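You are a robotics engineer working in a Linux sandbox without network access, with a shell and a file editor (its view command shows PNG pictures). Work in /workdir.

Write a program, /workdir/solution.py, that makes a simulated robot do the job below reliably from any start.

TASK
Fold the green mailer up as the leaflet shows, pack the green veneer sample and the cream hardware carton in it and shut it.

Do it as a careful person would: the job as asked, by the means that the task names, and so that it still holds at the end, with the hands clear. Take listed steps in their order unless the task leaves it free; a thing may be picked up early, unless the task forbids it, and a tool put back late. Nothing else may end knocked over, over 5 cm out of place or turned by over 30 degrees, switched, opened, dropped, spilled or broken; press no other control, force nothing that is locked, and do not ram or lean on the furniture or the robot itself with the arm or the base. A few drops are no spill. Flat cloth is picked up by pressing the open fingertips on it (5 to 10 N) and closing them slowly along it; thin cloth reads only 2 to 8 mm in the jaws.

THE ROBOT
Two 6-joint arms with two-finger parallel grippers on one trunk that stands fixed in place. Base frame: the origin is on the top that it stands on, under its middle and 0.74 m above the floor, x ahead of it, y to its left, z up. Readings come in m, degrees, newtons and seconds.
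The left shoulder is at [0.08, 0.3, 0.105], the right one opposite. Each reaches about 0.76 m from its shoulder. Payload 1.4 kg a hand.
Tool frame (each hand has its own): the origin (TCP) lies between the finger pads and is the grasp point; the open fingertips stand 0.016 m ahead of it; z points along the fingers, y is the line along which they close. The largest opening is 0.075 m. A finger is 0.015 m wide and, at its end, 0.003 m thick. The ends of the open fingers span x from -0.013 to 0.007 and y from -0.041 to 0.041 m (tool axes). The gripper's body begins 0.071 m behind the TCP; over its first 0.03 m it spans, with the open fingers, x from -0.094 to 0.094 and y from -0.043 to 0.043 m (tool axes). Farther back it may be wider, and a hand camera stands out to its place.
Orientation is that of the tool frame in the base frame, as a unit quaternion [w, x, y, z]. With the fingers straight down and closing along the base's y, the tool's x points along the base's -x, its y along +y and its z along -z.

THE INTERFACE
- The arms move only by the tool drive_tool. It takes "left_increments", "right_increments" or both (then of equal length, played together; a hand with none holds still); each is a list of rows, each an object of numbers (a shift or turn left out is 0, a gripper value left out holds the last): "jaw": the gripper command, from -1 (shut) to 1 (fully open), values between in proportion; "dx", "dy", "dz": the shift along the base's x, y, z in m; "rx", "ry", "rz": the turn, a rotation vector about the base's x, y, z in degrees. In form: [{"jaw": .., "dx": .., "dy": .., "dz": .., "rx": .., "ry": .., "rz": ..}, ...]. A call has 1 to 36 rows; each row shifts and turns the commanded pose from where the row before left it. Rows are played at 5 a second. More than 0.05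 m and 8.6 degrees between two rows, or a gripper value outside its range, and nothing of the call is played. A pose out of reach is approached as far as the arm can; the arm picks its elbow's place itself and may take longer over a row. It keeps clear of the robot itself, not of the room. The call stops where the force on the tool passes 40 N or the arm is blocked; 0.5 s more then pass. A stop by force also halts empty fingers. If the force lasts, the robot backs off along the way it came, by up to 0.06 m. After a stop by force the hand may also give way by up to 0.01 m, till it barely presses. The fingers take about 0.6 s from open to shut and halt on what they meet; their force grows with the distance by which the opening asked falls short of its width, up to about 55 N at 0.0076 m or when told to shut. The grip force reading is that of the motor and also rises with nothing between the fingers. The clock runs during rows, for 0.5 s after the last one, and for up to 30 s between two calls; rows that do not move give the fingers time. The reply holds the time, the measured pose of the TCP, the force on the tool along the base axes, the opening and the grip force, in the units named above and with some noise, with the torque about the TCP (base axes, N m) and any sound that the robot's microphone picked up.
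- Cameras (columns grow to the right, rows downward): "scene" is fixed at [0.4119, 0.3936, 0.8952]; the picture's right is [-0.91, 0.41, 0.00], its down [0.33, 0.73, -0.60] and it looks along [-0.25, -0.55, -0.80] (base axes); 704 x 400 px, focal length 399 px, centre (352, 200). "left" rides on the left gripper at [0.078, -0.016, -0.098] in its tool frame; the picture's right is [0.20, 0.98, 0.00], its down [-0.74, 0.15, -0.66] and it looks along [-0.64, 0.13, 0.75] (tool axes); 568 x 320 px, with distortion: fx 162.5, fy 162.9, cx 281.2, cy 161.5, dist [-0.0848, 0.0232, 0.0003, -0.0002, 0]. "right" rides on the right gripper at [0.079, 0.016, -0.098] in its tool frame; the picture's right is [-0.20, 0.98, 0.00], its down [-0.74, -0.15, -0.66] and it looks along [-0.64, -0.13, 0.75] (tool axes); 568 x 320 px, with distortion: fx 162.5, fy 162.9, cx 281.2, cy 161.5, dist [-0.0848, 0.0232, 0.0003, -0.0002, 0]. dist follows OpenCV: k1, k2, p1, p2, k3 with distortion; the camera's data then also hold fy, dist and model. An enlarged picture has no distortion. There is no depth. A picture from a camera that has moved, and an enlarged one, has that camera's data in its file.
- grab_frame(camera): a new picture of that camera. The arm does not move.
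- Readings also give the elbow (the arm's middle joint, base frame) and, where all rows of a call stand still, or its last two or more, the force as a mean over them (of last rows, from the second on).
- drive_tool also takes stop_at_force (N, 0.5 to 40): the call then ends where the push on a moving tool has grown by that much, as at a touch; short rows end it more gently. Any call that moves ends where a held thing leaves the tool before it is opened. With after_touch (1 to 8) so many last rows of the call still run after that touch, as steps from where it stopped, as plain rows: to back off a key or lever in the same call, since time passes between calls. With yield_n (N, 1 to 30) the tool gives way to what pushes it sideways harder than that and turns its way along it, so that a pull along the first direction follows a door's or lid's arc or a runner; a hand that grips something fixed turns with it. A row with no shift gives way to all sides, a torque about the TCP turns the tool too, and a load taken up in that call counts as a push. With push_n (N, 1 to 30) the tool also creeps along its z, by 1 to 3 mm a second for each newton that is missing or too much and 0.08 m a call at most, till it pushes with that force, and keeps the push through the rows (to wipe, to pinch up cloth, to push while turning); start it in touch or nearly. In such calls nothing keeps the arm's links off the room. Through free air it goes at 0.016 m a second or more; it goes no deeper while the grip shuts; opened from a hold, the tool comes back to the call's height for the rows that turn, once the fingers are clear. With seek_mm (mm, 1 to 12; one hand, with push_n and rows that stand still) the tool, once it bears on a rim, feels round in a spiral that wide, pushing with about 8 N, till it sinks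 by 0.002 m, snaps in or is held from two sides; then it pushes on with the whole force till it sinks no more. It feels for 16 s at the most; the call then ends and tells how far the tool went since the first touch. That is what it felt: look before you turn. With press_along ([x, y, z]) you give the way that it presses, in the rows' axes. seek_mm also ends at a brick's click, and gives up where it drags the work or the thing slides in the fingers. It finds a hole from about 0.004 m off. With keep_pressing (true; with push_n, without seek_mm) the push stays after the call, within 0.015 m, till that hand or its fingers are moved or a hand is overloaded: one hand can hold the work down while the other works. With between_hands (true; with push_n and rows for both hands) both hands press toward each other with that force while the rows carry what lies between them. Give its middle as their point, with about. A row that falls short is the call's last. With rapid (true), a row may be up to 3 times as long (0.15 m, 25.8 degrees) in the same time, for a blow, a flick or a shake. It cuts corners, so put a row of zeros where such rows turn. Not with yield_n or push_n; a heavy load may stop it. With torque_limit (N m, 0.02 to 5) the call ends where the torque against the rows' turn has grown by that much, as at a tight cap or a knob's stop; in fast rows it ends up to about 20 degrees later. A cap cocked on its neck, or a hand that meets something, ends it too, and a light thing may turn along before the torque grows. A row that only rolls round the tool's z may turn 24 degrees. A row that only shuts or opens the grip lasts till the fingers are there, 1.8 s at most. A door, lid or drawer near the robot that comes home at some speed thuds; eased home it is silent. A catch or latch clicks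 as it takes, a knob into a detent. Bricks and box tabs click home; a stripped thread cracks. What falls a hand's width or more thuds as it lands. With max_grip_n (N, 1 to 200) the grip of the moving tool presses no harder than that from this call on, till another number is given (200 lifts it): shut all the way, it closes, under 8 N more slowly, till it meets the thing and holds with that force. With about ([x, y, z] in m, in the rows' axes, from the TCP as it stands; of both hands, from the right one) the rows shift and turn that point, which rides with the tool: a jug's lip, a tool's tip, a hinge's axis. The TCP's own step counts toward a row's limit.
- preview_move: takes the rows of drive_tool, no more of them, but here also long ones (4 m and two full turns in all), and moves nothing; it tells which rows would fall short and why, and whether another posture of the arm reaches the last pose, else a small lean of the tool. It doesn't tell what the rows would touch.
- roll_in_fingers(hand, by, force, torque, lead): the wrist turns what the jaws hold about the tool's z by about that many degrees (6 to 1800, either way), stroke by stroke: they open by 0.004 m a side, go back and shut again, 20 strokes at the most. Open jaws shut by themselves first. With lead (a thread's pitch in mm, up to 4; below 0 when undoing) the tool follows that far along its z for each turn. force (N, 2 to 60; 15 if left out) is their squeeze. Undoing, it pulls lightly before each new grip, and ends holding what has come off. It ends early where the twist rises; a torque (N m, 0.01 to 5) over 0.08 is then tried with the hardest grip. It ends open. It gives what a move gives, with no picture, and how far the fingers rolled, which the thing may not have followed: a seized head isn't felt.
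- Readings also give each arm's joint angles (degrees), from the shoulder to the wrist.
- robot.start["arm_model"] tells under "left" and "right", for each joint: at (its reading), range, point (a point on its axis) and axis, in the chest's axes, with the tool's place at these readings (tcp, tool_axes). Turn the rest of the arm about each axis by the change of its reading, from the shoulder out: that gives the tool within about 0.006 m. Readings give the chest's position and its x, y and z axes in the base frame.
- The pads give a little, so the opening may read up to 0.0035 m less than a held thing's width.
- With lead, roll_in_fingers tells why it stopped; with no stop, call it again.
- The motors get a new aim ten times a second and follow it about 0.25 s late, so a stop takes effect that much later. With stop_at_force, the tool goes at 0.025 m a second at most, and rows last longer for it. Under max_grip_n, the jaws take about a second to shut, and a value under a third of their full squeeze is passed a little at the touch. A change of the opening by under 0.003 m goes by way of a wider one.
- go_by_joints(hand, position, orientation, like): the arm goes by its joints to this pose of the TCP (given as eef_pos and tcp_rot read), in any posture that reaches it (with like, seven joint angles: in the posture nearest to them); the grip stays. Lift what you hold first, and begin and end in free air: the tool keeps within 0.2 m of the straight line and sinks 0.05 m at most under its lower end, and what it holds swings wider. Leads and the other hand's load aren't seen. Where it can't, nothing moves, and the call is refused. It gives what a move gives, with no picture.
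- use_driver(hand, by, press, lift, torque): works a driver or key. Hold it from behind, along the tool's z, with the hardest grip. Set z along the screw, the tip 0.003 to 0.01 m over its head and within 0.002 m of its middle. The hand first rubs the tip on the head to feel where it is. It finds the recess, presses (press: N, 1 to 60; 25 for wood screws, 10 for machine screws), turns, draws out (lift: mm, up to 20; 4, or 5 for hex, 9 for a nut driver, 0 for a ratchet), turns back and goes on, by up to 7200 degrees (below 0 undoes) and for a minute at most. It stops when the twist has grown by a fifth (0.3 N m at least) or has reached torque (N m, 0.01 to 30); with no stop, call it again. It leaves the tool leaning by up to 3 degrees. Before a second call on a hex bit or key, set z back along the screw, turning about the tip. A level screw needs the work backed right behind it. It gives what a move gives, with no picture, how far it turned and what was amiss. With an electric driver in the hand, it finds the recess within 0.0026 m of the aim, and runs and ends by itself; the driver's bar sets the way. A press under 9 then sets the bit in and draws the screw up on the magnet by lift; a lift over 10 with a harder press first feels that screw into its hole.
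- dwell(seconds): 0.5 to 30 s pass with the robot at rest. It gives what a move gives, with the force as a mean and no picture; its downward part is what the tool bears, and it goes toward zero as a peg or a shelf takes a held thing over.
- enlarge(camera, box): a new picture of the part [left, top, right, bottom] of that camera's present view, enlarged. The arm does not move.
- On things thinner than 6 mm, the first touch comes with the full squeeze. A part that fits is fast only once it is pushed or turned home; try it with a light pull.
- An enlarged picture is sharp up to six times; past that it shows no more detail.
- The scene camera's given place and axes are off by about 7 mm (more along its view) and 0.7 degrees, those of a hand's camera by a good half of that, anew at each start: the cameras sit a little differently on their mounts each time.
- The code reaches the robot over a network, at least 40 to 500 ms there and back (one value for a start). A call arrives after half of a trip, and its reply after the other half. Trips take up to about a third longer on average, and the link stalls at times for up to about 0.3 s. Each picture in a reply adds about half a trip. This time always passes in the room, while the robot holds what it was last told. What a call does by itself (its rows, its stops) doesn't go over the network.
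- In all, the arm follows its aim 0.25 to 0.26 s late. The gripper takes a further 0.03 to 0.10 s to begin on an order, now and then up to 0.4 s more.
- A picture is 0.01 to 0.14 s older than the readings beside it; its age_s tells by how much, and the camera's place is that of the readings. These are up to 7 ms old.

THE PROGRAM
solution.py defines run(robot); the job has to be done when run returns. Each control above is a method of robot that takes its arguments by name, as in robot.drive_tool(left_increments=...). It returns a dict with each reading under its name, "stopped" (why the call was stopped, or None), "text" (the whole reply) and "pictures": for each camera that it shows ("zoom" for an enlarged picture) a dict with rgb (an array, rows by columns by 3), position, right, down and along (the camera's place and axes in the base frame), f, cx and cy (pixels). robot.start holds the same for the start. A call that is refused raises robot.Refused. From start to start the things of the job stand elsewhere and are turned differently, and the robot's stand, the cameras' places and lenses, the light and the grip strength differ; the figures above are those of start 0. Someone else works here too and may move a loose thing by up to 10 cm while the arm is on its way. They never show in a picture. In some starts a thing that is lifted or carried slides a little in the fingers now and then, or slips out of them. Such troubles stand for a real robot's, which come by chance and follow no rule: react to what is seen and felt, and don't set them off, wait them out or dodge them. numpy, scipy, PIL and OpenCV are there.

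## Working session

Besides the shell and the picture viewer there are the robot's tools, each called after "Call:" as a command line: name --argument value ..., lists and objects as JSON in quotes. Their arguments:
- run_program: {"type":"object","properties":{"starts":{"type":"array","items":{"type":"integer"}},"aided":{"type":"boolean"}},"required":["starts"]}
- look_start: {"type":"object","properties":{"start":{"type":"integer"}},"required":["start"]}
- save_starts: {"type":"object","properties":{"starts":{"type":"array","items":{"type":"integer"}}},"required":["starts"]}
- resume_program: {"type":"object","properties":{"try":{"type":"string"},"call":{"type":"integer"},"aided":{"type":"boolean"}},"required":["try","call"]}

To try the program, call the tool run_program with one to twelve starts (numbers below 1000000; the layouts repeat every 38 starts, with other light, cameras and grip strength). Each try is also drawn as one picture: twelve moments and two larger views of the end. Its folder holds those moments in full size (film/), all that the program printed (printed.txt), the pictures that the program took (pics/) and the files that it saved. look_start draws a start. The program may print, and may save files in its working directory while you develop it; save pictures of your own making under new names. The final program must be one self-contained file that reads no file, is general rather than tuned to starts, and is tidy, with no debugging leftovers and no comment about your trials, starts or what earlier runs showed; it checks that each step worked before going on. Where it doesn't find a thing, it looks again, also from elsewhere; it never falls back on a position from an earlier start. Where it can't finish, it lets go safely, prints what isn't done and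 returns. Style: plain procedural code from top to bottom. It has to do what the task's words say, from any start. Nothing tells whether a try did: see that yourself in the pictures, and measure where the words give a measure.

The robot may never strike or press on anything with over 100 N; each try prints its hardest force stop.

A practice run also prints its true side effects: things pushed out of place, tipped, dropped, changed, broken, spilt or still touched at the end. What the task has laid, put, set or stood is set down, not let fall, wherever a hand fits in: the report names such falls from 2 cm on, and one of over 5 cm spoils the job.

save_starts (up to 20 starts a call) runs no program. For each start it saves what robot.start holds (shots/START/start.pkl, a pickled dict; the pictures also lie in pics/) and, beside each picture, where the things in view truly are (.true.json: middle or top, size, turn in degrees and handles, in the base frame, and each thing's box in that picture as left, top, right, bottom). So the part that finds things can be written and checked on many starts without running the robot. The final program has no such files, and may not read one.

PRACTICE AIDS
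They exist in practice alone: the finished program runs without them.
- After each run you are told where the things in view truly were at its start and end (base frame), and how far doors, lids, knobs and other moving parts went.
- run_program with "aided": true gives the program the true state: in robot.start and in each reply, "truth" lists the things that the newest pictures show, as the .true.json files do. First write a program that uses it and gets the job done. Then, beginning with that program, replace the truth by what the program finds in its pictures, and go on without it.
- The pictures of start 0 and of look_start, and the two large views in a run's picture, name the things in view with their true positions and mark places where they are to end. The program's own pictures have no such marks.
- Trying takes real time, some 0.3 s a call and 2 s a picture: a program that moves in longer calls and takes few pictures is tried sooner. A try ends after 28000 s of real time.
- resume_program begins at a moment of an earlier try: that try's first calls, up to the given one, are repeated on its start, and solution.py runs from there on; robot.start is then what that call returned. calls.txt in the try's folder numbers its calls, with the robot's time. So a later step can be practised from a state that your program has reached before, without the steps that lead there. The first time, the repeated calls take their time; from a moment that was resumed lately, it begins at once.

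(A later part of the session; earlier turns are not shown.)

```bash
cd /workdir && cat src/8_steps.py src/8b_items.py src/9_run.py
```

```text
# ---------------------------------------------------------------- holding and sliding the mailer

def held(wall, **options):
    """The holding hand's waypoint, for the pose at which it has the mailer."""
    return at_pose([front_hold(STATE['hold'], wall, **options)], STATE['held at'])[0]


def hold_wall(wall, **options):
    move(STATE['hold'][0], [held(wall, **options)], rest=1)
    STATE['box']['front'] = wall


def release():
    """Let go of the front wall."""
    if STATE['hold']:
        wall = 88 if STATE['locked'] else min(68, STATE['box']['front'])
        hold, STATE['hold'], STATE['box']['front'] = STATE['hold'], None, 88 if STATE['locked'] else min(63, wall)
        away, astride, shut = at_pose(hold_path(hold, wall)[:3], STATE['held at'])
        move(hold[0], [shut, astride, astride, away])


def take_hold(hold):
    if hold != STATE['hold']:
        if STATE['hold']:
            release()
            rest(OTHER[hold[0]])
            look('front', hand=hold[0])
        rest(OTHER[hold[0]])
        visit(hold[0], on_box(hold_path(hold, easy_wall())), rest=1, max_grip_n=200)
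        if not 0.001 < opening(hold[0]) < 0.005:
            raise Trouble('the front wall is not in the jaws')
        STATE.update({'hold': hold, 'held at': box_pose()})
        STATE['box']['front'] = easy_wall()


def bring(goal, last_hold=None):
    """Slide the mailer to the goal by its front wall, changing the hold where an arm runs out of room."""
    for _ in range(9):
        if (abs(wrapped(goal - box_pose())) < [0.008, 0.008, 3]).all():
            return
        hold, count, poses = next_stroke(goal, last_hold)
        wall = easy_wall()
        take_hold(hold)
        rest(OTHER[hold[0]])
        lag = STATE['held at'] - box_pose()
        move(hold[0], [held(wall)] + [at_pose([front_hold(hold, wall)], pose + lag)[0] for pose in poses[1:count]], rest=1)
        STATE.update({'held at': poses[count - 1] + lag, 'box': dict(lying_at(poses[count - 1], STATE['box']), front=wall)})
        look()
    raise Trouble('the mailer does not come to where it is needed')


def arrange(jobs, helps, **angles):
    """Lay the mailer where one of the jobs can be done, and give that job and the hold for it."""
    job, hold, goal = best_place(jobs, helps, **angles)[:3]
    bring(goal, hold)
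    return (*job, hold)


def side_of(name):
    return 1 if name[-1] == '+' else -1


def jobs_for(ways, sides=(1, -1)):
    """The ways for the + side as jobs on the given sides, each for the hand that faces that side while the lid is away."""
    return [(hand, -SIDE[hand], mirrored(ways, -SIDE[hand])) for hand in SIDE if -SIDE[hand] in sides]


def drag(goal):
    """Press on the flat blank's middle and slide it to the goal."""
    poses = np.linspace(box_pose(), goal, 6)
    options = [(hand, step([0, 0.045, CARD], leaning(0, 0, turn), 0, force=-8 * Z, pace=0.02)) for hand in SIDE for turn in range(0, 360, 30)]
    rooms = [room_at(hand, [press, backed_off(press, 0.04)], poses).min() for hand, press in options]
    if max(rooms) <= 0:
        raise Trouble('no hand can slide the blank')
    hand, press = options[np.argmax(rooms)]
    first, last = at_pose([press], poses[0]) + at_pose([press], goal)
    rest(OTHER[hand])
    visit(hand, [backed_off(first, 0.04), backed_off(first, 0.008), dict(first, pace=0.004), last, backed_off(last, 0), backed_off(last, 0.04)])
    STATE['box'] = lying_at(goal, STATE['box'])
    look(hand=hand)


# ---------------------------------------------------------------- the folds

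def raise_front_wall(name):
    wall = STATE['box'][name]
    path = pinch_path(wall, 0.03) if wall < 35 else overfold_path(wall, 0.03)
    options = [(hand, mirrored(path, side)) for hand in SIDE for side in (1, -1)]
    shifts = lattice(*[np.arange(-12, 13) * 0.02 if wall < 5 else [0]] * 2, [0])
    poses = box_pose() + shifts
    clear = np.minimum(np.where(shifts.any(1), mailer_room(poses), 10), hold_room(poses).max(1) - 3)
    rooms = np.array([room_at(hand, ways, poses, np.minimum(clear, 10)) for hand, ways in options])
    k, i = np.unravel_index(np.where(rooms > 0, rooms - 3 * shifts.any(1) - 10 * np.linalg.norm(shifts, axis=1), -99).argmax(), rooms.shape)
    hand, ways = options[k]
    if rooms[k, i] <= 0:
        raise Trouble('no hand reaches the front wall')
    if shifts[i].any():
        return drag(poses[i])
    if hand != STATE['worker']:
        STATE['worker'] = hand
        rest(OTHER[hand])
        look(hand=hand)
    ways = on_box(ways)
    if wall < 35:
        visit(hand, ways, max_grip_n=22)
    else:
        visit(hand, ways[:5], max_grip_n=22)
        move(hand, ways[5:], max_grip_n=200)
    STATE['box'][name] = wall + 20 if wall < 35 else 65


def raise_back_wall(name):
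    """One hand lifts the blank so that the other can take a wing; then it presses the bottom down while the other folds."""
    hand, side, ways, hold = arrange(jobs_for(wing_catch() + back_path()), back_wall_help)
    take_hold(hold)
    beside, astride, shut, low = on_box(ways[:4])
    travel(hand, beside)
    for lift in (0.12, 0.145, 0.095, 0.17):
        move(hold[0], [held(52, lift=lift)], rest=3)
        move(hand, [astride, shut], rest=2, max_grip_n=200)
        if opening(hand) > 0.001:
            break
        move(hand, [astride, beside])
    else:
        return hold_wall(68)
    move_hands({hand: [low], hold[0]: [held(68)]})
    wing = 'wing+' if side > 0 else 'wing-'
    STATE['box'].update({'front': 68, name: 18, wing: 25})
    release()
    press = on_box(press_path(hold, False))
    move(hold[0], press[:1] * 3 + press)
    move(hand, on_box(ways[4:]))
    move(hold[0], press[2::-1])
    STATE['box'].update({name: 42, wing: 14})
    STATE['worker'] = hand


def overfold_back_wall(name):
    hand, _, ways, hold = arrange(jobs_for(back_push_path(STATE['box'][name])), lambda hold, side: press_path(hold, True))
    release()
    press = on_box(press_path(hold, True))
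    travel(hand, on_box(ways)[0])
    visit(hold[0], press)
    move(hand, on_box(ways[1:]))
    move(hold[0], press[2::-1])
    STATE['box'][name] = 60


def back_wall_help(hold, side):
    return [front_hold(hold, 52, 0.13)] + press_path(hold, False)


def fold_ear(name):
    hand, _, ways, hold = arrange(jobs_for(ear_path(name.split()[0]), [side_of(name)]), lambda hold, side: [front_hold(hold, 90, press=12)])
    take_hold(hold)
    hold_wall(90, press=12)
    visit(hand, on_box(ways))
    STATE['box'][name] = 60


def raise_flap(name):
    """One hand lifts the blank so that the other gets under the side flap."""
    hand, _, ways, hold = arrange(jobs_for(flap_path(), [side_of(name)]),
                                  lambda hold, side: [front_hold(hold, 70, 0.075), front_hold(hold, 54, press=8)])
    take_hold(hold)
    ways = on_box(ways)
    visit(hand, ways[:2])
    hold_wall(70, lift=0.075)
    move(hand, ways[2:3])
    move_hands({hand: ways[3:4] * 3, hold[0]: [held(60, lift=0.025), held(54), held(54, press=8)]})
    move(hand, ways[4:])
    STATE['box'].update({'front': 55, name: 52})


def roll_first_wall(name):
    """While the rolling hand keeps the front wall upright, the other changes over to a back ear and rights the back wall."""
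    def ear_ways(side):
        wall, ear = STATE['box']['back'], STATE['box']['back ear-' if side > 0 else 'back ear+'] + 3
        astride, loose = ear_hold(wall, ear, 0.03), ear_hold(86, 85, 0.016)
        return mirrored([backed_off(astride, 0.06), astride] + [ear_hold(wall, ear)] * 3 + [
            ear_hold(wall + 3, 85, press=8), ear_hold(89, 85, press=10), loose, loose, backed_off(loose, 0.06)], -side)
    hand, side, ways, hold = arrange(jobs_for(roll_path(True) + seat_path(), [side_of(name)]),
                                     lambda hold, side: hold_path(hold, 86)[:3:2] + ear_ways(side))
    take_hold(hold)
    hold_wall(68, press=8)
    visit(hand, on_box(ways[:4]), max_grip_n=200)
    hold_wall(89, press=10)
    move(hand, on_box(ways[4:5]))
    STATE['hold'] = None
    move(hold[0], [at_pose(hold_path(hold, 86), STATE['held at'])[k] for k in (2, 1, 1, 0)])
    STATE['box'].update({'front': 86, **{part + name[-1]: angle for part, angle in (('outer', 90), ('top', 24), ('inner', 20), ('front ear', 90), ('back ear', 90))}})
    look(hand=hold[0])
    ear = on_box(ear_ways(side))
    visit(hold[0], ear[:5], rest=1, max_grip_n=200)
    if opening(hold[0]) < 0.001:
        raise Trouble('the back ear is not in the jaws')
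    move(hold[0], ear[5:7], rest=1)
    lock_wall(name, hand, on_box(ways[5:-len(seat_path())]))
    move(hold[0], ear[7:])


def roll_second_wall(name):
    hand, _, ways, hold = arrange(jobs_for(roll_path(False) + seat_path(), [side_of(name)]), lambda hold, side: [front_hold(hold, 88, press=10)])
    take_hold(hold)
    hold_wall(88, press=10)
    travel(hand, on_box(ways)[0])
    lock_wall(name, hand, on_box(ways[1:-len(seat_path())]))


def lock_wall(name, hand, ways):
    """Roll the inner wall down along the ways and press it home; its tabs click into their slots."""
    STATE['clicks'] = 0
    move(hand, ways, max_grip_n=200)
    STATE['box'].update({'front': 86, 'back': 88, **{part + name[-1]: 90 for part in ('outer', 'top', 'inner', 'front ear', 'back ear')}})
    for _ in range(3):
        if not STATE['clicks']:
            visit(hand, on_box(mirrored(seat_path(), side_of(name))))
    if STATE['clicks']:
        STATE['locked'].append(name)


def fold_wing(name):
    hand, _, ways, hold = arrange(jobs_for(wing_path(), [side_of(name)]), lambda hold, side: [front_hold(hold, 88, press=10)])
    take_hold(hold)
    hold_wall(88, press=10)
    visit(hand, on_box(ways), max_grip_n=200)
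    STATE['box'][name] = 92


def shut_lid(name):
    """One hand lays the lid over, creases the tuck flap and tucks it in, while the other backs the mailer."""
    def backing(hold, side):
        return mirrored([backed_off(backer(), 0.06, unit(Y + 3 * Z)), backer()], -side)

    def against_backer(path):
        for way in path:
            move_hands({hand: on_box(mirrored([way], side)), hold[0]: on_box(mirrored([backer(way['force'][1])], -side))})
    hand, side, _, hold = arrange(jobs_for(lid_path() + crease_path() + tuck_path(52, 66) + shut_path()), backing, lid=88)
    release()
    look(hand=hand)
    rest(hold[0])
    visit(hand, on_box(mirrored(lid_path(), side)))
    STATE['box'][name] = 88
    look(hand=hold[0])
    visit(hold[0], on_box(backing(hold, side)))
    move(hand, [backed_off(STATE['way'][hand], 0.01, Z)] + on_box(mirrored([backed_off(crease_path()[0], 0.015, Z)], side)))
    against_backer(crease_path() + tuck_path(52, 66) + shut_path())
    move(hold[0], on_box(backing(hold, side)[:1]))
    STATE['box']['tuck'] = 90


# ---------------------------------------------------------------- the items

def grasp(turn, lean):
    """The grip across an item's middle, in its own axes."""
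    return step([0, 0, 0.003], rot(Z, turn) @ leaning(lean, 0, 0), 0)


def pick_path(shut):
    astride = dict(shut, width=OPEN)
    return [backed_off(astride, 0.05), dict(astride, pace=0.015)] + [shut] * 5 + [backed_off(shut, 0.035, Z)]


def put_path(shut, floor, over):
    """The item goes down from the height over onto the floor; the jaws open and rise again."""
    down = backed_off(shut, floor, Z)
    loose = dict(down, width=0.062)
    return [backed_off(shut, over, Z), backed_off(down, 0.01, Z), dict(down, pace=0.005), down, loose, loose, backed_off(loose, over - floor, Z)]


def grips_on(name):
    """The hands and grips that reach the item, with their room."""
    pose = STATE['items'].pop(name)
    options = [(hand, turn, lean, room_at(hand, pick_path(grasp(turn, lean)), pose[None])[0])
               for hand, turn, lean in product(SIDE, (0, 180), (0, 15, 30, -15, -30))]
    STATE['items'][name] = pose
    return [option for option in options if option[3] > 0]


def move_item(name, hand, shut, put_ways):
    """Take the item from the table and set it down by the ways, carrying it low as far as the mailer allows."""
    def check():
        if abs(opening(hand) - ITEMS[name][1]) > 0.006:
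            raise Trouble('the %s is not in the jaws' % name)
    visit(hand, at_pose(pick_path(shut), STATE['items'].pop(name)), max_grip_n=35)
    check()
    low = dict(put_ways[0], p=np.r_[put_ways[0]['p'][:2], STATE['way'][hand]['p'][2]])
    line = np.linspace(STATE['command'][hand], postures(hand, [low])[0], 15)
    clear = np.minimum(card_distance(panel_frames(STATE['box']), true_forward(hand, line)[0]) - 0.08, arm_room(hand, line, OPEN, STATE['box']))
    count = np.cumprod(clear > 0.015).sum()
    if count > 2:
        travel(hand, way_at(hand, line[count - 1], 0))
    move(hand, [backed_off(STATE['way'][hand], put_ways[0]['p'][2] - STATE['way'][hand]['p'][2], Z)])
    check()
    travel(hand, put_ways[0])
    check()
    move(hand, put_ways[1:4])
    check()
    move(hand, put_ways[4:])


def put_aside(name, track):
    """Lay the item aside if it is near the blank's track or where the hands will work."""
    work = np.linspace(track[-1, :2], [0.24, 0], 8)
    frames = panel_frames(FLAT)

    def distance(poses):
        seen = (poses[:, None] - track) * [1, 1, 0]
        to_blank = card_distance(frames, np.einsum('nki,kij->nkj', seen, rot(Z, track[:, 2]))).min(1) - 0.1
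        return 1000 * np.minimum(np.minimum(to_blank, 0.5 * (np.linalg.norm(poses[:, None, :2] - work, axis=2).min(1) - 0.43)), 0.02)
    if distance(STATE['items'][name][None])[0] > 0:
        return
    locate(name)
    spots = lattice(np.arange(-0.3, 0.7, 0.03), np.arange(-0.84, 0.85, 0.03), range(0, 360, 45))
    corners = put(lattice([-0.5, 0, 0.5], [-0.5, 0.5], [0]) * ITEMS[name], spots)
    options, pose = grips_on(name), STATE['items'].pop(name)
    others = np.vstack([item_balls(), POST[:1], [[*foot_of(hand)[:2], 0, 0.07] for hand in SIDE]])
    spots = spots[np.min([on_table(corners).min(1), leaflet_distance(corners).min(1) - 0.03, ball_gap(with_radii(corners, [0.04] * 6), others)], 0) > 0]
    merit, best, choice = distance(spots) - 20 * np.linalg.norm(wrapped(spots - pose) * [1, 1, 0.001], axis=1), distance(pose[None])[0], None
    for hand, turn, lean, room in options:
        room = room_at(hand, put_path(grasp(turn, lean), 0, 0.045)[::3], spots, min(room, 12))
        scores = merit + 3 * (room - 12) - abs(lean) / 10 - 999 * (room <= 0)
        if scores.max() > best:
            best, choice = scores.max(), (hand, grasp(turn, lean), spots[scores.argmax()])
    STATE['items'][name] = pose
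    if choice:
        hand, shut, spot = choice
        rest(OTHER[hand])
        locate(name, hand)
        move_item(name, hand, shut, at_pose(put_path(shut, 0, 0.045), spot))
        STATE['items'][name] = spot


def pack(name):
    """Set the item into the mailer, on what is there already."""
    locate(name)
    floor = CARD + sum(ITEMS[other][2] for other in STATE['packed'])
    options = [option for option in grips_on(name)]
    options = [option for option in options if option[3] >= min(8, max(room for *_, room in options))]
    jobs = [(hand, (turn, lean), put_path(grasp(turn + flip, lean), floor, 0.085))
            for hand, turn, lean, _ in options if lean >= min(0, max(option[2] for option in options)) for flip in (0, 180)]
    hand, (turn, lean), ways, _ = arrange(jobs, lambda hold, side: [])
    release()
    look(hand=hand)
    rest(OTHER[hand])
    locate(name, hand)
    move_item(name, hand, grasp(turn, lean), on_box(ways))
    STATE['packed'].append(name)


# ---------------------------------------------------------------- the job

def free_hands():
    """Let go of everything and draw both hands back."""
    STATE['hold'] = None
    for hand in SIDE:
        take_pose(hand)
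        settle(hand)
    for hand in SIDE:
        let_go(hand)


def fold(action, name, least, tries=4):
    """Repeat the action till the named panel is seen to stand at the least angle or more."""
    while STATE['box'][name] < least:
        if not tries:
            raise Trouble('the %s panel is not folded' % name)
        tries -= 1
        try:
            action(name)
            look(name, hand=STATE['worker'])
        except Trouble as trouble:
            print('Folding the %s panel: %s.' % (name, trouble))
            free_hands()
            look(name, 'front')


def do_job():
    find_mailer()
    for name in ITEMS:
        locate(name)
    fold(raise_front_wall, 'front', 56, 14)
    items, STATE['items'] = STATE['items'], {}
    hold, goal = best_place(jobs_for(wing_catch() + back_path()), back_wall_help)[1:3]
    track, STATE['items'] = next_stroke(goal, hold)[2], items
    for name in ITEMS:
        put_aside(name, track)
    bring(goal, hold)
    release()
    look('front')
    STATE['places'].append(box_pose())
    for hand in SIDE:
        rest(OTHER[hand])
        calibrate(hand, 4)
    fold(raise_back_wall, 'back', 28)
    fold(overfold_back_wall, 'back', 52)
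    first, second = '+-' if STATE['worker'] == 'right' else '-+'
    for name in ('front ear' + first, 'back ear' + first, 'front ear' + second, 'back ear' + second):
        fold(fold_ear, name, 45)
    for tag in (second, first):
        fold(raise_flap, 'outer' + tag, 40)
    fold(roll_first_wall, 'outer' + first, 80)
    fold(roll_second_wall, 'outer' + second, 80)
    for name in ITEMS:
        pack(name)
    for tag in (first, second):
        fold(fold_wing, 'wing' + tag, 80)
    fold(shut_lid, 'lid', 80)
    for hand in SIDE:
        rest(hand)


def run(robot):
    STATE.update(robot=robot, reading=robot.start, error=dict.fromkeys(SIDE, ERROR_GUESS), command={}, way={}, mount={}, rest={},
                 items={}, sightings=[], locked=[], packed=[], clicks=0, hold=None, worker=None, chance=np.random.default_rng(0))
    STATE['last seen'] = {}
    for hand in SIDE:
        take_pose(hand)
        settle(hand)
    do_job()
```

```bash
cd /workdir && cat dev/real.py dev/titems.py dev/stop.py rs lg mk ed
```

```text
# ---- development overlay
import pickle,traceback,time
from PIL import Image
np.set_printoptions(precision=3,suppress=True,linewidth=170)
DBG=dict(T={},pics=[],n=0,states={},off=np.zeros(3),old=dict(FLAT),v=0,cpu=time.time())
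def log(*a):
    if 'f' not in DBG: DBG['f']=open('log.txt','w')
    print(*a,file=DBG['f']); DBG['f'].flush()
TN={'front':'front wall','back':'back wall','lid':'lid','tuck':'tuck flap'}
for t_,s_ in (('+','right'),('-','left')): TN.update({'outer'+t_:s_+' outer wall','top'+t_:s_+' wall top','inner'+t_:s_+' inner wall','front ear'+t_:s_+' front ear','back ear'+t_:s_+' back ear','wing'+t_:s_+' lid wing'})
IN={'veneer sample':'green veneer sample','hardware carton':'cream hardware carton'}
SH=lambda n:''.join(w[0] for w in n.split())+n[-1] if n[-1] in '+-' else n[0].upper()
def tbox(T=None):
    T=T or DBG['T']; m=T['green mailer']
    return dict(FLAT,x=m['centre'][0],y=m['centre'][1],yaw=m['yaw'],**{n:T['green mailer '+t]['now'] for n,t in TN.items() if 'green mailer '+t in T})
def mine(pose):
    "true pose -> the program's frame"
    o=DBG['off']; return rot(Z,o[2])@(np.array(pose)*[1,1,0])+o+pose[2]*Z
def tpose(n='green mailer'): m=DBG['T'][n]; return np.r_[m['centre'][:2],m['yaw']]
def tstate():
    if 'green mailer' not in DBG['T']: return ''
    b=tbox(); old=DBG['old']; ch=[n for n in NAMES[1:] if abs(b[n]-old[n])>2.4]; old.update({n:b[n] for n in ch}); t=DBG['T']['green mailer']['tilt']
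    return ('tilt%d '%t if t>1 else '')+' '.join('%s=%.0f'%(SH(n),b[n]) for n in ch)
def est():
    if 'green mailer' not in DBG['T']: return 'M%.0f,%.0f,%.0f '%tuple(wrapped(box_pose())*[100,100,1])+' '.join('%s%.0f'%(SH(n),STATE['box'][n]) for n in NAMES[1:] if abs(STATE['box'][n]-DBG['old'][n])>5)+(DBG['old'].update(STATE['box']) or '')
    b=tbox(); e=wrapped(box_pose()-mine(tpose()))
    return 'M%.0f,%.0f,%.0f '%tuple(tpose()*[100,100,1])+('STALE ' if DBG.get('stale') else '')+'e%.0f,%.0f,%.0f '%tuple(np.round(e*[1000,1000,1])+0)+tstate()+''.join(' ~%s%.0f'%(SH(n),STATE['box'][n]) for n in NAMES[1:] if abs(STATE['box'][n]-b[n])>(4 if n in DBG.get('uns',()) else 12))
def keep(): DBG['states'][DBG['n']]=pickle.dumps(({k:v for k,v in STATE.items() if k not in('robot','reading','camera','sightings')},DBG['off'],DBG['old']))
class Spy:
    def __init__(s,r): s.r=r; s.start=r.start; s.Refused=r.Refused; s.upd(r.start)
    def upd(s,r):
        L=r.get('truth') or []
        for x in L: DBG['T'][x['name']]=x
        if L: DBG['stale']='green mailer' not in [x['name'] for x in L] and (DBG.get('stale') or not r.get('pictures'))
    def __getattr__(s,n):
        def f(**k):
            keep(); r=getattr(s.r,n)(**k); s.upd(r); DBG['n']+=1
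            ex=[l for l in r.get('text','').split('\n') if l and not re.match('time|left_|right_|chest|left joints|right joints|stops so far',l)]
            if ex and n in('drive_tool','dwell'): log('  !',DBG['n'],re.sub(r'\(the readings are.*one|; the commanded pose.*one','',' | '.join(ex))[:150])
            for c,p in (r.get('pictures') or {}).items(): DBG['pics'].append((DBG['n'],k.get('camera'),p,{a:b for a,b in STATE['reading'].items() if a not in('pictures','truth')},dict(DBG['T']),[f.name for f in traceback.extract_stack()][-6:]))
            return r
        return f
def say(tag,h=None):
    s=''
    if h:
        w=STATE['way'][h]; p,R=true_forward(h,joints(h))[:2]; B=rot(Z,STATE['box']['yaw']); r=STATE['reading']
        s='%s err%s F%s w%.1f g%.0f'%(h[0],np.round(1000*(p+R@w['at']-w['p']-w['R']@w['at'])@B).astype(int),np.round(np.array(r[h+'_contact_force'])@B).astype(int),1000*opening(h),r[h+'_grip_force'])
    log('  .%d'%DBG['n'],tag,s,tstate())
def shot(name,cam=None): Image.fromarray((snap(cam) if cam else close_up()[0])['rgb'].astype(np.uint8)).save(name+'.png')
def wrap(name,before=None,after=None):
    old=globals()[name]
    def f(*a,**k):
        if before: before(*a,**k)
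        try: r=old(*a,**k)
        except Trouble as e:
            if not hasattr(e,'seen'): e.seen=1; log('TROUBLE#%d'%DBG['n'],str(e)[:60],'>'.join(f.name for f in traceback.extract_tb(e.__traceback__) if f.name!='f'))
            raise
        if after: after(r,*a,**k)
        return r
    globals()[name]=f
def _cal(r,h,n):
    if 'green mailer' in DBG['T']:
        t=tpose(); d=wrapped(box_pose()-t)[2]; DBG['off']=np.r_[(box_pose()-rot(Z,d)@t)[:2],d]
    log(' cal#%d'%DBG['n'],h[0],len(STATE['sightings']),'off',np.round(DBG['off']*[1000,1000,1],1))
wrap('calibrate',after=_cal)
wrap('measure',after=lambda r,c,u=():(DBG.update(uns=u),log(' l#%d'%DBG['n'],c[0]['name'][0],'%.2f'%r,est())))
for n_ in 'raise_front_wall raise_back_wall overfold_back_wall fold_ear raise_flap roll_first_wall roll_second_wall fold_wing shut_lid pack'.split(): wrap(n_,lambda n,*a,k=n_:log('>#%d'%DBG['n'],k,n if n[-1] in'+-' else ''))
wrap('best_place',after=lambda r,*a,**k:log(' plan %s%.0f(%.0f,%.0f,%.0f)'%(r[0][0][0],r[3],*wrapped(r[2])*[100,100,1]),*r[1][1:]))
wrap('drag',lambda g:log(' drag(%.0f,%.0f)'%tuple(100*(g-box_pose())[:2])))
wrap('look')
wrap('locate',after=lambda r,n,h=None:log(' loc#%d'%DBG['n'],n[0],np.round(STATE['items'][n]*[100,100,1]),*(['e',np.round(wrapped(2*(STATE['items'][n]-mine(tpose(IN[n]))))*[500,500,.5])] if IN[n] in DBG['T'] else [])))
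wrap('move_item',after=lambda r,n,h,*a:log(' moved#%d'%DBG['n'],n[0],h[0]))
def _mv(r,paths,*a,**k):
    f=[f for f in traceback.extract_stack() if f.name not in('f','_mv','move','visit','hold_wall')][-1]
    say('%s:%d'%(f.name[-9:],f.lineno),list(paths)[0])
wrap('move_hands',after=_mv)
_run=run
def run(robot):
    try:
        if 'RES' in globals():
            s,DBG['off'],DBG['old']=pickle.loads(RES); STATE.update(s,robot=Spy(robot),reading=robot.start,sightings=[]); DBG['n']=RES_N
            if type(robot).__name__=='Mock':
                for h in SIDE: robot.P[h]=forward(h,STATE['command'][h])[:2]
            pause(0.5); STATE['camera']={n:snap(n) for n in('scene','left','right')}; main()
        else: _run(Spy(robot))
    except Exception: log('\n'.join(l[:140] for l in traceback.format_exc().split('\n') if not re.match(r'\s*[~^]',l))[-500:])
    finally:
        log('END#%d t%.0f real%.0f'%(DBG['n'],STATE['reading']['time'],time.time()-DBG['cpu']),*([' '.join('%s%.0f'%(SH(n),tbox()[n]) for n in NAMES[1:])] if 'green mailer' in DBG['T'] else []))
        keep(); pickle.dump(DBG['pics'],open('pics.pkl','wb')); pickle.dump(DBG['states'],open('states.pkl','wb'))
def find_item(cam,name,spots):
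    if IN[name] not in DBG['T'] or not len(spots): return None
    p=mine(tpose(IN[name])); return p if np.linalg.norm(spots[:,:2]-p[:2],axis=1).min()<.02 else None
def free_hands(): shot('trouble'); raise RuntimeError('stop')
#!/usr/bin/env python3
import sys,glob,pickle
d=glob.glob('/workdir/runs/%03d_start%s'%(int(sys.argv[1]),sys.argv[4] if len(sys.argv)>4 else '*'))[0]; n=int(sys.argv[2])
s=open('/workdir/src/9_run.py').read(); L=s[s.index('def do_job'):].split('\n\n\n')[0].split('\n')[1:]; i=[sys.argv[3] in l for l in L].index(True)
while L[i].startswith('     '): i-=1
open('/workdir/dev/res.py','w').write('RES=%r\nRES_N=%d\ndef main():\n%s\n'%(pickle.load(open(d+'/states.pkl','rb'))[n],n,'\n'.join([l for l in L[:i] if 'first, second =' in l]+L[i:])))
#!/bin/bash
# ./lg [run|-] [start] [v]
if [ -z "$1" ] || [ "$1" = "-" ]; then n=$(ls /workdir/runs | tail -1 | cut -c1-3); else n=$(printf %03d $1); fi
for d in /workdir/runs/${n}_start${2:-*}; do echo "== $(basename $d)"; (if [ -z "$3" ]; then grep -v '^  \.' $d/log.txt; else cat $d/log.txt; fi) | sed 's/  */ /g; s/\[ /[/g; s/ \]/]/g; s/\.\([] ]\)/\1/g' | awk '/^(>|END|TROUBLE)/{printf "\n"} {printf "%s;",$0} END{print ""}'; done
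#!/bin/bash
cd /workdir; cat $(ls src/*.py | LC_ALL=C sort) "$@" > solution.py; python3 -c "compile(open('solution.py').read(),'s','exec')"
#!/bin/bash
cd /workdir; (echo "import sys; sys.path.insert(0,'dev'); from ed import *"; cat) | python3 -
```

```bash
cd /workdir && cat src/4_see.py src/4b_find.py; cat dev/ed.py dev/sh.py | head -120
```

```text
# ---------------------------------------------------------------- seeing

def rim_samples(step=0.005):
    rows = []
    for k, name in enumerate(NAMES):
        outline = PANELS[name]['outline']
        for a, b in zip(outline, np.roll(outline, -1, 0)):
            length = np.linalg.norm(b - a)
            n = max(1, int(length / step))
            for t in (np.arange(n) + 0.5) / n:
                p = a + (b - a) * t
                if not (name == 'front' and abs(p[0]) < 0.013 and p[1] < -0.1):
                    rows.append([k, *p, *(b - a) / length])
    return np.array(rows)


RIM = rim_samples()


def rim_points(frames):
    R, t = (np.array([frames[name][j] for name in NAMES])[RIM[:, 0].astype(int)] for j in (0, 1))
    return t + np.einsum('nij,nj->ni', R[:, :, :2], RIM[:, 1:3]) + R[:, :, 2] * CARD / 2


def project(cam, points):
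    d = (points - cam['p']) @ cam['R']
    z = np.maximum(d[..., 2], 1e-3)
    x, y = d[..., 0] / z, d[..., 1] / z
    k1, k2, p1, p2, k3 = cam['dist']
    r2 = np.minimum(x * x + y * y, 8)
    g = 1 + r2 * (k1 + r2 * (k2 + r2 * k3))
    return np.stack([cam['cx'] + cam['fx'] * (x * g + 2 * p1 * x * y + p2 * (r2 + 2 * x * x)),
                     cam['cy'] + cam['fy'] * (y * g + 2 * p2 * x * y + p1 * (r2 + 2 * y * y))], -1)


def camera_of(picture):
    rgb = cv2.GaussianBlur(picture['rgb'].astype(np.float32), (0, 0), 0.7)
    return dict(rgb=rgb, p=np.array(picture['position'], float),
                R=np.column_stack([picture['right'], picture['down'], picture['along']]),
                fx=picture['f'], fy=picture.get('fy', picture['f']), cx=picture['cx'] - 0.5, cy=picture['cy'] - 0.5,
                dist=picture.get('dist', [0] * 5))


def panel_hits(frames, eye, points):
    """For each panel and each ray from the eye through a point: where it is hit (1 = at the point)."""
    hits = np.full((len(NAMES), len(points)), np.inf)
    for k, name in enumerate(NAMES):
        R, t = frames[name]
        o, d = (eye - t) @ R, (points - eye) @ R
        s = ((CARD if o[2] > 0 else 0) - o[2]) / (d[:, 2] + 1e-12)
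        p = o[:2] + s[:, None] * d[:, :2]
        hits[k] = np.where((beyond_outline(name, p) < 0.0005) & (s > 0), s, np.inf)
    return hits


def hidden_by(spheres, eye, points):
    ray = points - eye
    length = np.linalg.norm(ray, axis=1)
    c = spheres[:, :3] - eye
    along = np.clip(ray @ c.T / length[:, None], 0, length[:, None])
    miss = (c * c).sum(1) - 2 * along * (ray @ c.T) / length[:, None] + along ** 2
    return ((miss < spheres[:, 3] ** 2) & ((c * c).sum(1) > (spheres[:, 3] + 0.03) ** 2)).any(1)


def sample(image, uv):
    uv = uv.astype(np.float32)
    return cv2.remap(image, uv[..., 0], uv[..., 1], cv2.INTER_LINEAR, borderMode=cv2.BORDER_REPLICATE)


def greenness(rgb):
    return (rgb[..., 1] - rgb[..., 0]) / (rgb[..., 1] + rgb[..., 0] + 12)


def outline_in_view(frames, cam):
    """The points of the box's silhouette that the camera sees, with their normals in the picture."""
    k = RIM[:, 0].astype(int)
    R = np.array([frames[n][0] for n in NAMES])[k]
    t = np.array([frames[n][1] for n in NAMES])[k]
    facing = ((cam['p'] - t) * R[:, :, 2]).sum(1) > CARD / 2
    P = t + np.einsum('nij,nj->ni', R, np.c_[RIM[:, 1:3], facing * CARD])
    along = np.einsum('nij,nj->ni', R[:, :, :2], RIM[:, 3:5]) * np.where(facing, 1, -1)[:, None]
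    ray = P - cam['p']
    out = np.cross(ray, along)
    out *= (3 / cam['fx'] * (ray @ cam['R'][:, 2]) / np.linalg.norm(out, axis=1) + 0.003 / np.linalg.norm(out, axis=1))[:, None]
    uv = project(cam, P)
    tangent = project(cam, P + 0.001 * along) - uv
    normal = np.c_[-tangent[:, 1], tangent[:, 0]] / (np.linalg.norm(tangent, axis=1)[:, None] + 1e-9)
    height, width = cam['rgb'].shape[:2]
    ok = (ray @ cam['R'][:, 2] > 0.02) & (uv > 4).all(1) & (uv < (width - 5, height - 5)).all(1)
    ok &= np.isinf(panel_hits(frames, cam['p'], P + out)).all(0)
    ok &= ~hidden_by(cam['robot'], cam['p'], P)
    return k[ok], P[ok], uv[ok], normal[ok]


def edge_offsets(cam, uv, normal, reach):
    """How far along each normal the green ends, in pixels; nan where it does not."""
    t = np.arange(-reach - 3, reach + 3.1, 0.5)
    rgb = sample(cam['rgb'], uv[:, None] + t[None, :, None] * normal[:, None])
    green, excess = greenness(rgb), rgb[..., 1] - rgb[..., 0]
    drop = excess[:, 3:-7] - excess[:, 7:-3]
    real = (green[:, :-10] > 0.09) & (green[:, 10:] < 0.06)
    real[:, 1:-1] &= (drop[:, 1:-1] >= drop[:, 2:]) & (drop[:, 1:-1] >= drop[:, :-2])
    real &= drop > 0.35 * (excess[:, :-10] - excess[:, 10:])
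    real[:, [0, -1]] = False
    t = t[5:-5]
    best = np.clip(np.where(real, -abs(t), -1e9).argmax(1), 1, len(t) - 2)
    i = np.arange(len(uv))
    a, b, c = drop[i, best - 1], drop[i, best], drop[i, best + 1]
    return np.where(real[i, best], t[best] + 0.25 * (a - c) / np.minimum(a - 2 * b + c, -1e-6), np.nan)


def ancestors(name):
    return [] if name is None else [name] + ancestors(PANELS[name]['parent'])


MOVED_BY = {n: np.array([n in ancestors(m) for m in NAMES]) for n in NAMES}


def edge_motion(frames, cam, names, k, P, uv, normal):
    """How the outline moves along its normals in the picture with each named value, and with the camera's shift and turn."""
    grad = np.stack([((project(cam, P + 1e-4 * e) - uv) * normal).sum(1) * 1e4 for e in np.eye(3)], 1)
    J = np.zeros((len(k), len(names)))
    for i, name in enumerate(names):
        if name in 'xy':
            J[:, i] = grad[:, 'xy'.index(name)]
            continue
        R, t = frames.get(name, frames['base'])
        axis, at = (Z, t) if name == 'yaw' else (R @ PANELS[name]['axis'], t + R @ PANELS[name]['hinge'])
        J[:, i] = np.radians((np.cross(axis, P - at) * grad).sum(1)) * MOVED_BY.get(name, MOVED_BY['base'])[k]
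    return J, -np.c_[grad, np.radians(np.cross(P - cam['pivot'], grad))]


def fit_box(box, cams, free, reaches=(24, 16, 10, 6, 4, 3, 3)):
    """Adjust the values named in free (name -> how far it may be off), and each camera, to the pictures."""
    box, cams, names = dict(box), [dict(c) for c in cams], list(free)
    sigma = np.r_[[free[n] for n in names], np.ravel([c['sigma'] for c in cams])]
    total = np.zeros(len(sigma))
    for reach in reaches:
        frames = panel_frames(box)
        rows, offsets = [np.zeros((0, len(sigma)))], [np.zeros(0)]
        for j, cam in enumerate(cams):
            k, P, uv, normal = outline_in_view(frames, cam)
            off = edge_offsets(cam, uv, normal, reach) if len(k) else np.zeros(0)
            cam['seen'] = (k, uv, normal, off)
            J = np.zeros((len(k), len(sigma)))
            J[:, :len(names)], J[:, len(names) + 6 * j:][:, :6] = edge_motion(frames, cam, names, k, P, uv, normal)
            rows.append(J[np.isfinite(off)])
            offsets.append(off[np.isfinite(off)])
        J, off = np.vstack(rows) * sigma, np.concatenate(offsets)
        step = np.zeros(len(sigma))
        for scale in (reach / 2, reach / 3, reach / 5, reach / 5):
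            w = 0.25 / (1 + ((off - J @ step) / max(scale, 0.6)) ** 2) ** 2 / max(1, reach / 4) ** 2
            H = J.T @ (J * w[:, None]) + np.eye(len(sigma))
            step = np.linalg.solve(H, J.T @ (w * off) - total)
        total += step
        step = step * sigma
        for name, d in zip(names, step):
            box[name] += d
        for cam, d in zip(cams, step[len(names):].reshape(-1, 6)):
            turn = turn_of(d[3:])
            cam['p'], cam['R'] = cam['pivot'] + d[:3] + turn @ (cam['p'] - cam['pivot']), turn @ cam['R']
            cam['pivot'] = cam['pivot'] + d[:3]
    return box, cams, np.linalg.inv(H) * np.outer(sigma, sigma)


def hand_camera(cam):
    """Set a hand's camera where the arm's errors, as far as they are known, put it."""
    error = STATE['error'][cam['name']]
    p, R = true_forward(cam['name'], cam['q'])[:2]
    return dict(cam, p=p + R @ (cam['mount'][0] + error[6:9]), R=R @ turn_of(error[9:12]) @ cam['mount'][1], pivot=p)


def view_of(name, picture):
    """A picture with its camera's corrected place, and the balls of the robot that may hide things in it."""
    cam = dict(camera_of(picture), name=name, sigma=[0.002 if name == 'scene' else 0.0008] * 3 + [0.15] * 3,
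               robot=np.vstack([POST] + [arm_balls(hand, joints(hand), opening(hand)) for hand in SIDE]))
    if name == 'scene':
        p, R = STATE.setdefault('scene', (cam['p'], cam['R']))
        return dict(cam, p=p, R=R, pivot=p)
    p, R = read_pose(name)
    mount = STATE['mount'].setdefault(name, ((cam['p'] - p) @ R, Rotation.from_matrix(R.T @ cam['R']).as_matrix()))
    return hand_camera(dict(cam, q=joints(name), mount=mount))


def snap(name):
    return view_of(name, STATE['robot'].grab_frame(camera=name)['pictures'][name])


def agreement(cam):
    """The share of the expected outline that was found in the picture."""
    off = cam['seen'][3]
    return (abs(off) < 1.2).sum() / (len(off) + 10)


def solve_errors(sightings, places):
    """Find both arms' errors, and the mailer's places, from where the hands' cameras saw it."""
    hands = list(SIDE)
    spread = np.r_[ERROR_SPREAD, ERROR_SPREAD, [0.03, 0.03, 5] * len(places)]
    guess = np.r_[ERROR_GUESS, ERROR_GUESS, np.ravel(places)]
    values = np.r_[STATE['error'][hands[0]], STATE['error'][hands[1]], np.ravel(places)]
    for round_ in range(6):
        H, g = np.diag(spread ** -2.0), (guess - values) / spread ** 2
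        for cam, k, seen_p, seen_R, doubt in sightings:
            x, y, yaw = values[34 + 3 * k:][:3]
            now, middle = hand_camera(cam), np.array([x, y, 0])
            p, R, joint_places, axes = true_forward(cam['name'], cam['q'])
            turn = rot(Z, yaw) @ seen_R @ now['R'].T
            miss = np.r_[middle + rot(Z, yaw) @ seen_p + turn @ (p - now['p']) - p, turn_between(np.eye(3), turn)]

            def turning(about, at):
                return np.c_[np.radians(np.cross(about, p - at)), about].T
            J = np.zeros((6, len(values)))
            J[:, 17 * hands.index(cam['name']):][:, :17] = np.c_[
                turning(axes, joint_places), np.r_[R, 0 * R], turning(R.T, now['p']), np.eye(6, 3),
                turning(np.eye(2, 3), foot_of(cam['name']))]
            J[:, 34 + 3 * k:][:, :3] = -np.c_[np.eye(6, 2), turning(Z[None], middle)]
            weight = np.linalg.inv(doubt + np.diag([0.0005] * 3 + [0.1] * 3) ** 2)
            if round_ > 1:
                weight /= 1 + miss @ weight @ miss / 12
            H += J.T @ weight @ J
            g += J.T @ weight @ miss
        values = values + np.linalg.solve(H, g)
        STATE['error'] = {hands[0]: values[:17], hands[1]: values[17:34]}
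    return values[34:].reshape(-1, 3)


# ---------------------------------------------------------------- finding things

def rays(cam, uv):
    K = np.array([[cam['fx'], 0, cam['cx']], [0, cam['fy'], cam['cy']], [0, 0, 1]])
    flat = cv2.undistortPoints(uv.astype(float)[:, None], K, np.array(cam['dist'], float))[:, 0]
    return np.c_[flat, np.ones(len(flat))] @ cam['R'].T


def clear_view(cam):
    """A picture that is 1 where the robot does not hide the view and 0 elsewhere."""
    height, width = cam['rgb'].shape[:2]
    rows, columns = np.arange(1.5, height, 4), np.arange(1.5, width, 4)
    ray = rays(cam, lattice(rows, columns)[:, ::-1])
    ends = cam['p'] + ray * (cam['p'][2] / np.maximum(-ray[:, 2:], 0.05))
    clear = ~hidden_by(cam['robot'], cam['p'], ends).reshape(len(rows), -1)
    clear[[0, -1]] = clear[:, [0, -1]] = False
    return cv2.resize(clear.astype(np.float32), (width, height), interpolation=cv2.INTER_NEAREST)


def best_pose(score, poses, steps, tries=12):
    """The pose that scores highest, and its score: the best of the given ones are refined in ever smaller steps."""
    scores = np.concatenate([score(part) for part in np.array_split(poses, len(poses) // 5000 + 1)])
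    poses = poses[np.argsort(-scores)[:tries]]
    for share in (0.7, 0.5, 0.35, 0.25, 0.15, 0.1, 0.05):
        near = poses[:, None] + share * np.array(steps) * lattice(*[(0, -1, 1)] * 3)
        scores = score(near.reshape(-1, 3)).reshape(len(poses), -1)
        poses = near[np.arange(len(poses)), scores.argmax(1)]
    return poses[scores.max(1).argmax()], scores.max()


def green_pattern(cam, green, plain, threshold):
    """A score for poses, up to 1 where the first points fall on green and the others do not."""
    image = cv2.GaussianBlur(np.tanh((greenness(cam['rgb']) - threshold) / 0.05) * clear_view(cam), (0, 0), 1)
    points, weights = np.vstack([green, plain]), np.repeat([0.5 / len(green), -0.5 / len(plain)], [len(green), len(plain)])
    return lambda poses: sample(image, project(cam, put(points, poses))) @ weights


def find_blank(cam):
    spots = lattice(np.arange(-0.245, 0.25, 0.035), np.arange(-0.14, 0.32, 0.035), [CARD])
    distance = card_distance(panel_frames(FLAT), spots)
    score = green_pattern(cam, spots[distance < 0.001], spots[abs(distance - 0.02) < 0.017], 0.09)
    places = lattice(np.arange(-0.1, 0.7, 0.025), np.arange(-0.7, 0.7, 0.025), [0])
    near = cv2.dilate(greenness(cam['rgb']), np.ones((41, 41)))
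    places = places[sample(near, project(cam, places[None]))[0] > 0.09]
    return best_pose(score, (places[:, None] + lattice([0], [0], range(-180, 180, 10))).reshape(-1, 3), (0.025, 0.025, 10))


def find_leaflet(cam, blank):
    """The leaflet faces the blank and is known by its nine green drawings. Its pose is that of its foot edge; it leans back toward v."""
    def on_board(spots):
        return np.array(spots) / 1000 @ [[1, 0, 0], [0, cos(63), sin(63)]]
    drawings = [(-153, 214), (-52, 225), (50, 222), (149, 225), (-156, 130), (-51, 133), (48, 138), (-100, 50), (102, 46)]
    paper = [(-102, 245), (0, 240), (100, 240), (-102, 135), (-7, 145), (115, 135), (170, 135), (-15, 48), (20, 48), (-180, 48),
             (185, 48), (-175, 180), (-85, 182), (50, 182), (150, 175), (-185, 85), (0, 90), (150, 100), (50, 280), (180, 280)]
    score = green_pattern(cam, on_board(drawings), on_board(paper), np.median(greenness(cam['rgb'])) + 0.055)
    yaws = lattice(blank[:1], blank[1:2], range(-180, 180, 6))
    poses = put(lattice(np.arange(-0.25, 0.25, 0.015), np.arange(0.18, 0.5, 0.015), [0]), yaws) + yaws[:, None] * Z
    return best_pose(score, poses.reshape(-1, 3), (0.015, 0.015, 6))


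def match_green(box, cams, unsure):
    """Move the mailer and swing its unsure panels till it covers the green in the pictures best."""
    views = []
    for cam in cams:
        scale = min(1, 300 * np.linalg.norm(cam['p'] - [box['x'], box['y'], 0]) / cam['fx'])
        green = np.tanh((greenness(cam['rgb']) - 0.085) / 0.04) * clear_view(cam)
        views.append((cam, scale, cv2.resize(green, None, fx=scale, fy=scale, interpolation=cv2.INTER_AREA)))
    splits = np.flatnonzero(np.diff(RIM[:, 0])) + 1

    def cover(trial):
        points, total = rim_points(panel_frames(trial)), 0
        for cam, scale, green in views:
            shape = np.zeros(green.shape, np.uint8)
            for outline in np.split(np.clip((project(cam, points) + 0.5) * scale * 8 - 4, -2e4, 2e4).astype(np.int32), splits):
                cv2.fillPoly(shape, [outline], 1, shift=3)
            total += green[shape > 0].sum()
        return total - 0.25 * sum(abs(trial[name] - box[name]) * (1000 if name in 'xy' else 1) for name in box)
    best = dict(box)
    for size in (4, 2, 2, 1):
        for name in ['x', 'y', 'yaw'] + list(unsure):
            values = best[name] + size * (0.0025 if name in 'xy' else 1.5) * np.arange(-3, 4)
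            if name in unsure and size > 1:
                values = np.r_[best[name], 0:115:8]
            best = max((dict(best, **{name: value}) for value in values), key=cover)
    return best


"""edit helper: from ed import *; sub(file_prefix, old, new); swap(name, new_def)"""
import glob,re
def _f(k): return glob.glob('/workdir/src/%s_*.py'%k)[0] if len(str(k))<3 else '/workdir/'+k
def sub(k,*pairs):
    p=_f(k); s=open(p).read()
    for a,b in zip(pairs[::2],pairs[1::2]):
        if a not in s: print('MISSING',a[:70])
        s=s.replace(a,b)
    open(p,'w').write(s)
def swap(name,new=''):
    for p in glob.glob('/workdir/src/*.py'):
        s=open(p).read(); m=re.search(r'^def %s\('%name,s,re.M)
        if m:
            b=s.find('\n\n\n',m.start()); b=len(s)-1 if b<0 else b
            open(p,'w').write(s[:m.start()]+new.strip('\n')+s[b+3*(not new):]); return
    print('MISSING def',name)
"""offline shell: exec this, then boot(n)"""
import os; os.environ['OMP_NUM_THREADS']=os.environ['OPENBLAS_NUM_THREADS']='1'
import sys,glob,time,pickle,json
from PIL import Image
sys.path.insert(0,'/workdir/dev'); from mock import Mock
for _f in sorted(glob.glob('/workdir/src/*.py')): exec(compile(open(_f).read(),_f,'exec'))
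np.set_printoptions(precision=3,suppress=True,linewidth=170)
def boot(n):
    g=globals(); g['N']=n
    if 'OUT' not in g: exec(open('/workdir/dev/plan_in.py').read(),g)
    g['do_job']=g['find_mailer']; STATE.clear(); run(Mock(n))
def sheet(ims,cols,name='a'):
    h,w=np.max([i.shape[:2] for i in ims],0); ims=[np.pad(np.clip(i,0,255).astype(np.uint8),((0,h-i.shape[0]),(0,w-i.shape[1]),(0,0))) for i in ims]; ims+=[0*ims[0]]*(-len(ims)%cols)
    Image.fromarray(np.vstack([np.hstack(ims[i:i+cols]) for i in range(0,len(ims),cols)])).save(f'/workdir/tmp/{name}.png')
def why(h,ways,pose):
    L=[]
    for i,w in enumerate(at_pose(ways,pose)):
        q=true_inverse(h,w['p'],w['R']); B=arm_balls(h,q,w['width'])
        for qq in (q,postures(h,[w])[0]): m=np.minimum(qq-JOINT_LOW,JOINT_HIGH-qq); L.append((m.min(),'J%d'%(m.argmin()+1),i))
        for a,b,n,k in ((B[:15],B[15:20],'own',10),(B,POST,'post',0),(B[:15],np.array([[*foot_of(h)[:2],.03,.045]]),'foot',0),(B,item_balls(),'item',0)): L.append((1000*ball_gap(a,b)+k,n,i))
        L+=[(1000*(B[10:,2]-B[10:,3]).min(),'table',i),(1000*(leaflet_distance(B[:,:3])-B[:,3]).min()-8,'leaf',i)]
    seen={}
    for v,n,i in sorted(L): seen.setdefault(n,'%d%s@%d'%(v,n,i))
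    return ' '.join(list(seen.values())[:3])
def gapwhy(hand,ways,ow,pose,**k):
    a,b=[arm_balls(h,postures(h,at_pose([backed_off(w,0) for w in p],pose)),0) for h,p in((hand,ways),(OTHER[hand],ow))]
    d=np.linalg.norm(a[:,:,None,None,:3]-b[...,:3],axis=-1)-a[:,:,None,None,3]-b[...,3]; l=np.vstack([a,b]); c=(card_distance(panel_frames(lying_at(pose,dict(STATE['box'],**k))),l[...,:3])-l[...,3]); c[:,:16]=1
    return 'gap%d w%db%d-w%db%d'%(1000*d.min()+20,*np.unravel_index(d.argmin(),d.shape))+' card%d w%db%d'%(1000*c.min()+10,*np.unravel_index(c.argmin(),c.shape))
def diag(jobs,helps,top=2,**k):
    for hand,side,ways in jobs:
        P=PLACES; r=room_at(hand,ways,P); r[r>0]=np.minimum(r[r>0],2*mailer_room(P[r>0])); L=[]
        for hold in HOLDS:
            if hold[0]!=hand: ow=helps(hold,side); b=room_at(hold[0],hold_path(hold,easy_wall())[:3:2]+ow,P,r); L.append((b.max(),(b>5).sum(),hold,b.argmax()))
        for v,n,hold,i in sorted(L)[::-1][:top]:
            ow=helps(hold,side)
            print(hand[0],'alone%d'%r.max(),*(('%.0f n%d'%(v,n),hold[1:],P[i],why(hand,ways,P[i]),'/',why(hold[0],hold_path(hold,easy_wall())[:3:2]+ow,P[i]),gapwhy(hand,ways,ow,P[i],**k)) if v>0 else '-'))
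            if v<=0: break
from functools import lru_cache
def seg(a,b,d=4): a,b=np.array(a,float),np.array(b,float); return np.linspace(a,b,max(2,int(np.linalg.norm(b-a)/d)+1))
@lru_cache(99)
def cloud(w,s=-1):
    """balls in the tool frame, mm"""
    P=[]
    for z in (16,13,10,6,2,-2,-6,-10,-15,-20,-25,-30,-35,-40,-45,-50,-57):
        x0=np.interp(-z,[-16,0,20,37,47,51],[-4,-19,-38,-55,-75,-95]); t=np.interp(-z,[-16,0,12,20,35,50,58],[3,4.5,7,10,16,22,24])
        for sg in(1,-1):
            for y in ((w/2+t,) if w<3 else (w/2,w/2+t)): P.append(seg((x0,sg*y,z),(8,sg*y,z),5 if z>-12 else 9))
    for z in(-58,-72,-86):
        c=[(-96,-44,z),(8,-44,z),(8,44,z),(-96,44,z)]
        for a,b in zip(c,c[1:]+c[:1]): P.append(seg(a,b,9))
    P=np.vstack(P); P=np.c_[P,0*P[:,0]]
    B=[(-44,0,-100,29),(-44,0,-125,29),(-80,0,-95,18),(-44,0,-166,42),(85,-16*s,-108,17)]+[(*p,5) for p in seg((-15,0,-122),(70,-16*s,-112),10)]
    return np.vstack([P,B])/1000
def pts(way,s=-1):
    c=cloud(round(way['width']*1000),s); return way['p']+c[:,:3]@way['R'].T,c[:,3]
def gaps(way,box,s=-1,names=NAMES):
    P,r=pts(way,s); F=panel_frames(box); d={n:1000*(card_distance(F,P,[n])-r).min() for n in names}; d['table']=1000*(P[:,2]-r).min(); return d
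def near(way,lim=8,s=-1,**ang): return ' '.join('%s:%d'%(k,v) for k,v in gaps(way,dict(FLAT,**ang),s).items() if v<lim)
```

```bash
cd /workdir && ./lg 56 26 v; ls runs/056_start26 runs/056_start26/film
```

```text
== 056_start26

>#134 raise_back_wall ; plan l16(24,-1,-72) 1 125; .136 take_hold:1354 r err[-2 3 4] F[0 1 0] w2.0 g60 F=67; .138 back_wall:1444 r err[5 -7 -7] F[1 0 -1] w2.0 g60 tilt21 F=33; .139 back_wall:1445 l err[-2 5 0] F[-1 3 0] w2.0 g60 tilt25 F=30 B=8 L=14 w-=30; .140 back_wall:1451 l err[-4 10 1] F[-4 4 2] w1.9 g60 F=70 B=4 w-=27; .141 release:1344 r err[0 -3 -4] F[-1 0 1] w40.1 g0 F=58 B=6 L=11; ! 142 stopped in row 12 (right hand): the force on the tool passed its limit at 46 N ;
TROUBLE#142 a move was cut short move_hands>play;;;During handling of the above exception, another exception occurred:;;Traceback (most recent call last):; File "solution.py", line 1829, in run; pause(0.5); STATE['camera']={n:snap(n) for n in('scene','left','right')}; main(); File "solution.py", line 1841, in main; fold(raise_back_wall, 'back', 28); File "solution.py", line 1699, in fold; free_hands(); File "solution.py", line 1857, in free_hands; def free_hands(): shot('trouble'); raise RuntimeError('stop');RuntimeError: stop;;
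END#143 t347 real386 F137 B6 L11 T0 o+0 t+0 i+-0 fe+-4 be+0 w+0 o-0 t--0 i--0 fe-0 be-1 w-26;
runs/056_start26:
calls.txt
film
film.png
log.txt
pics
pics.pkl
printed.txt
solution.py
states.pkl
trouble.png

runs/056_start26/film:
00_0s.png
01_19s.png
02_38s.png
03_67s.png
04_92s.png
05_113s.png
06_141s.png
07_170s.png
08_211s.png
09_264s.png
10_314s.png
11_347s.png
```

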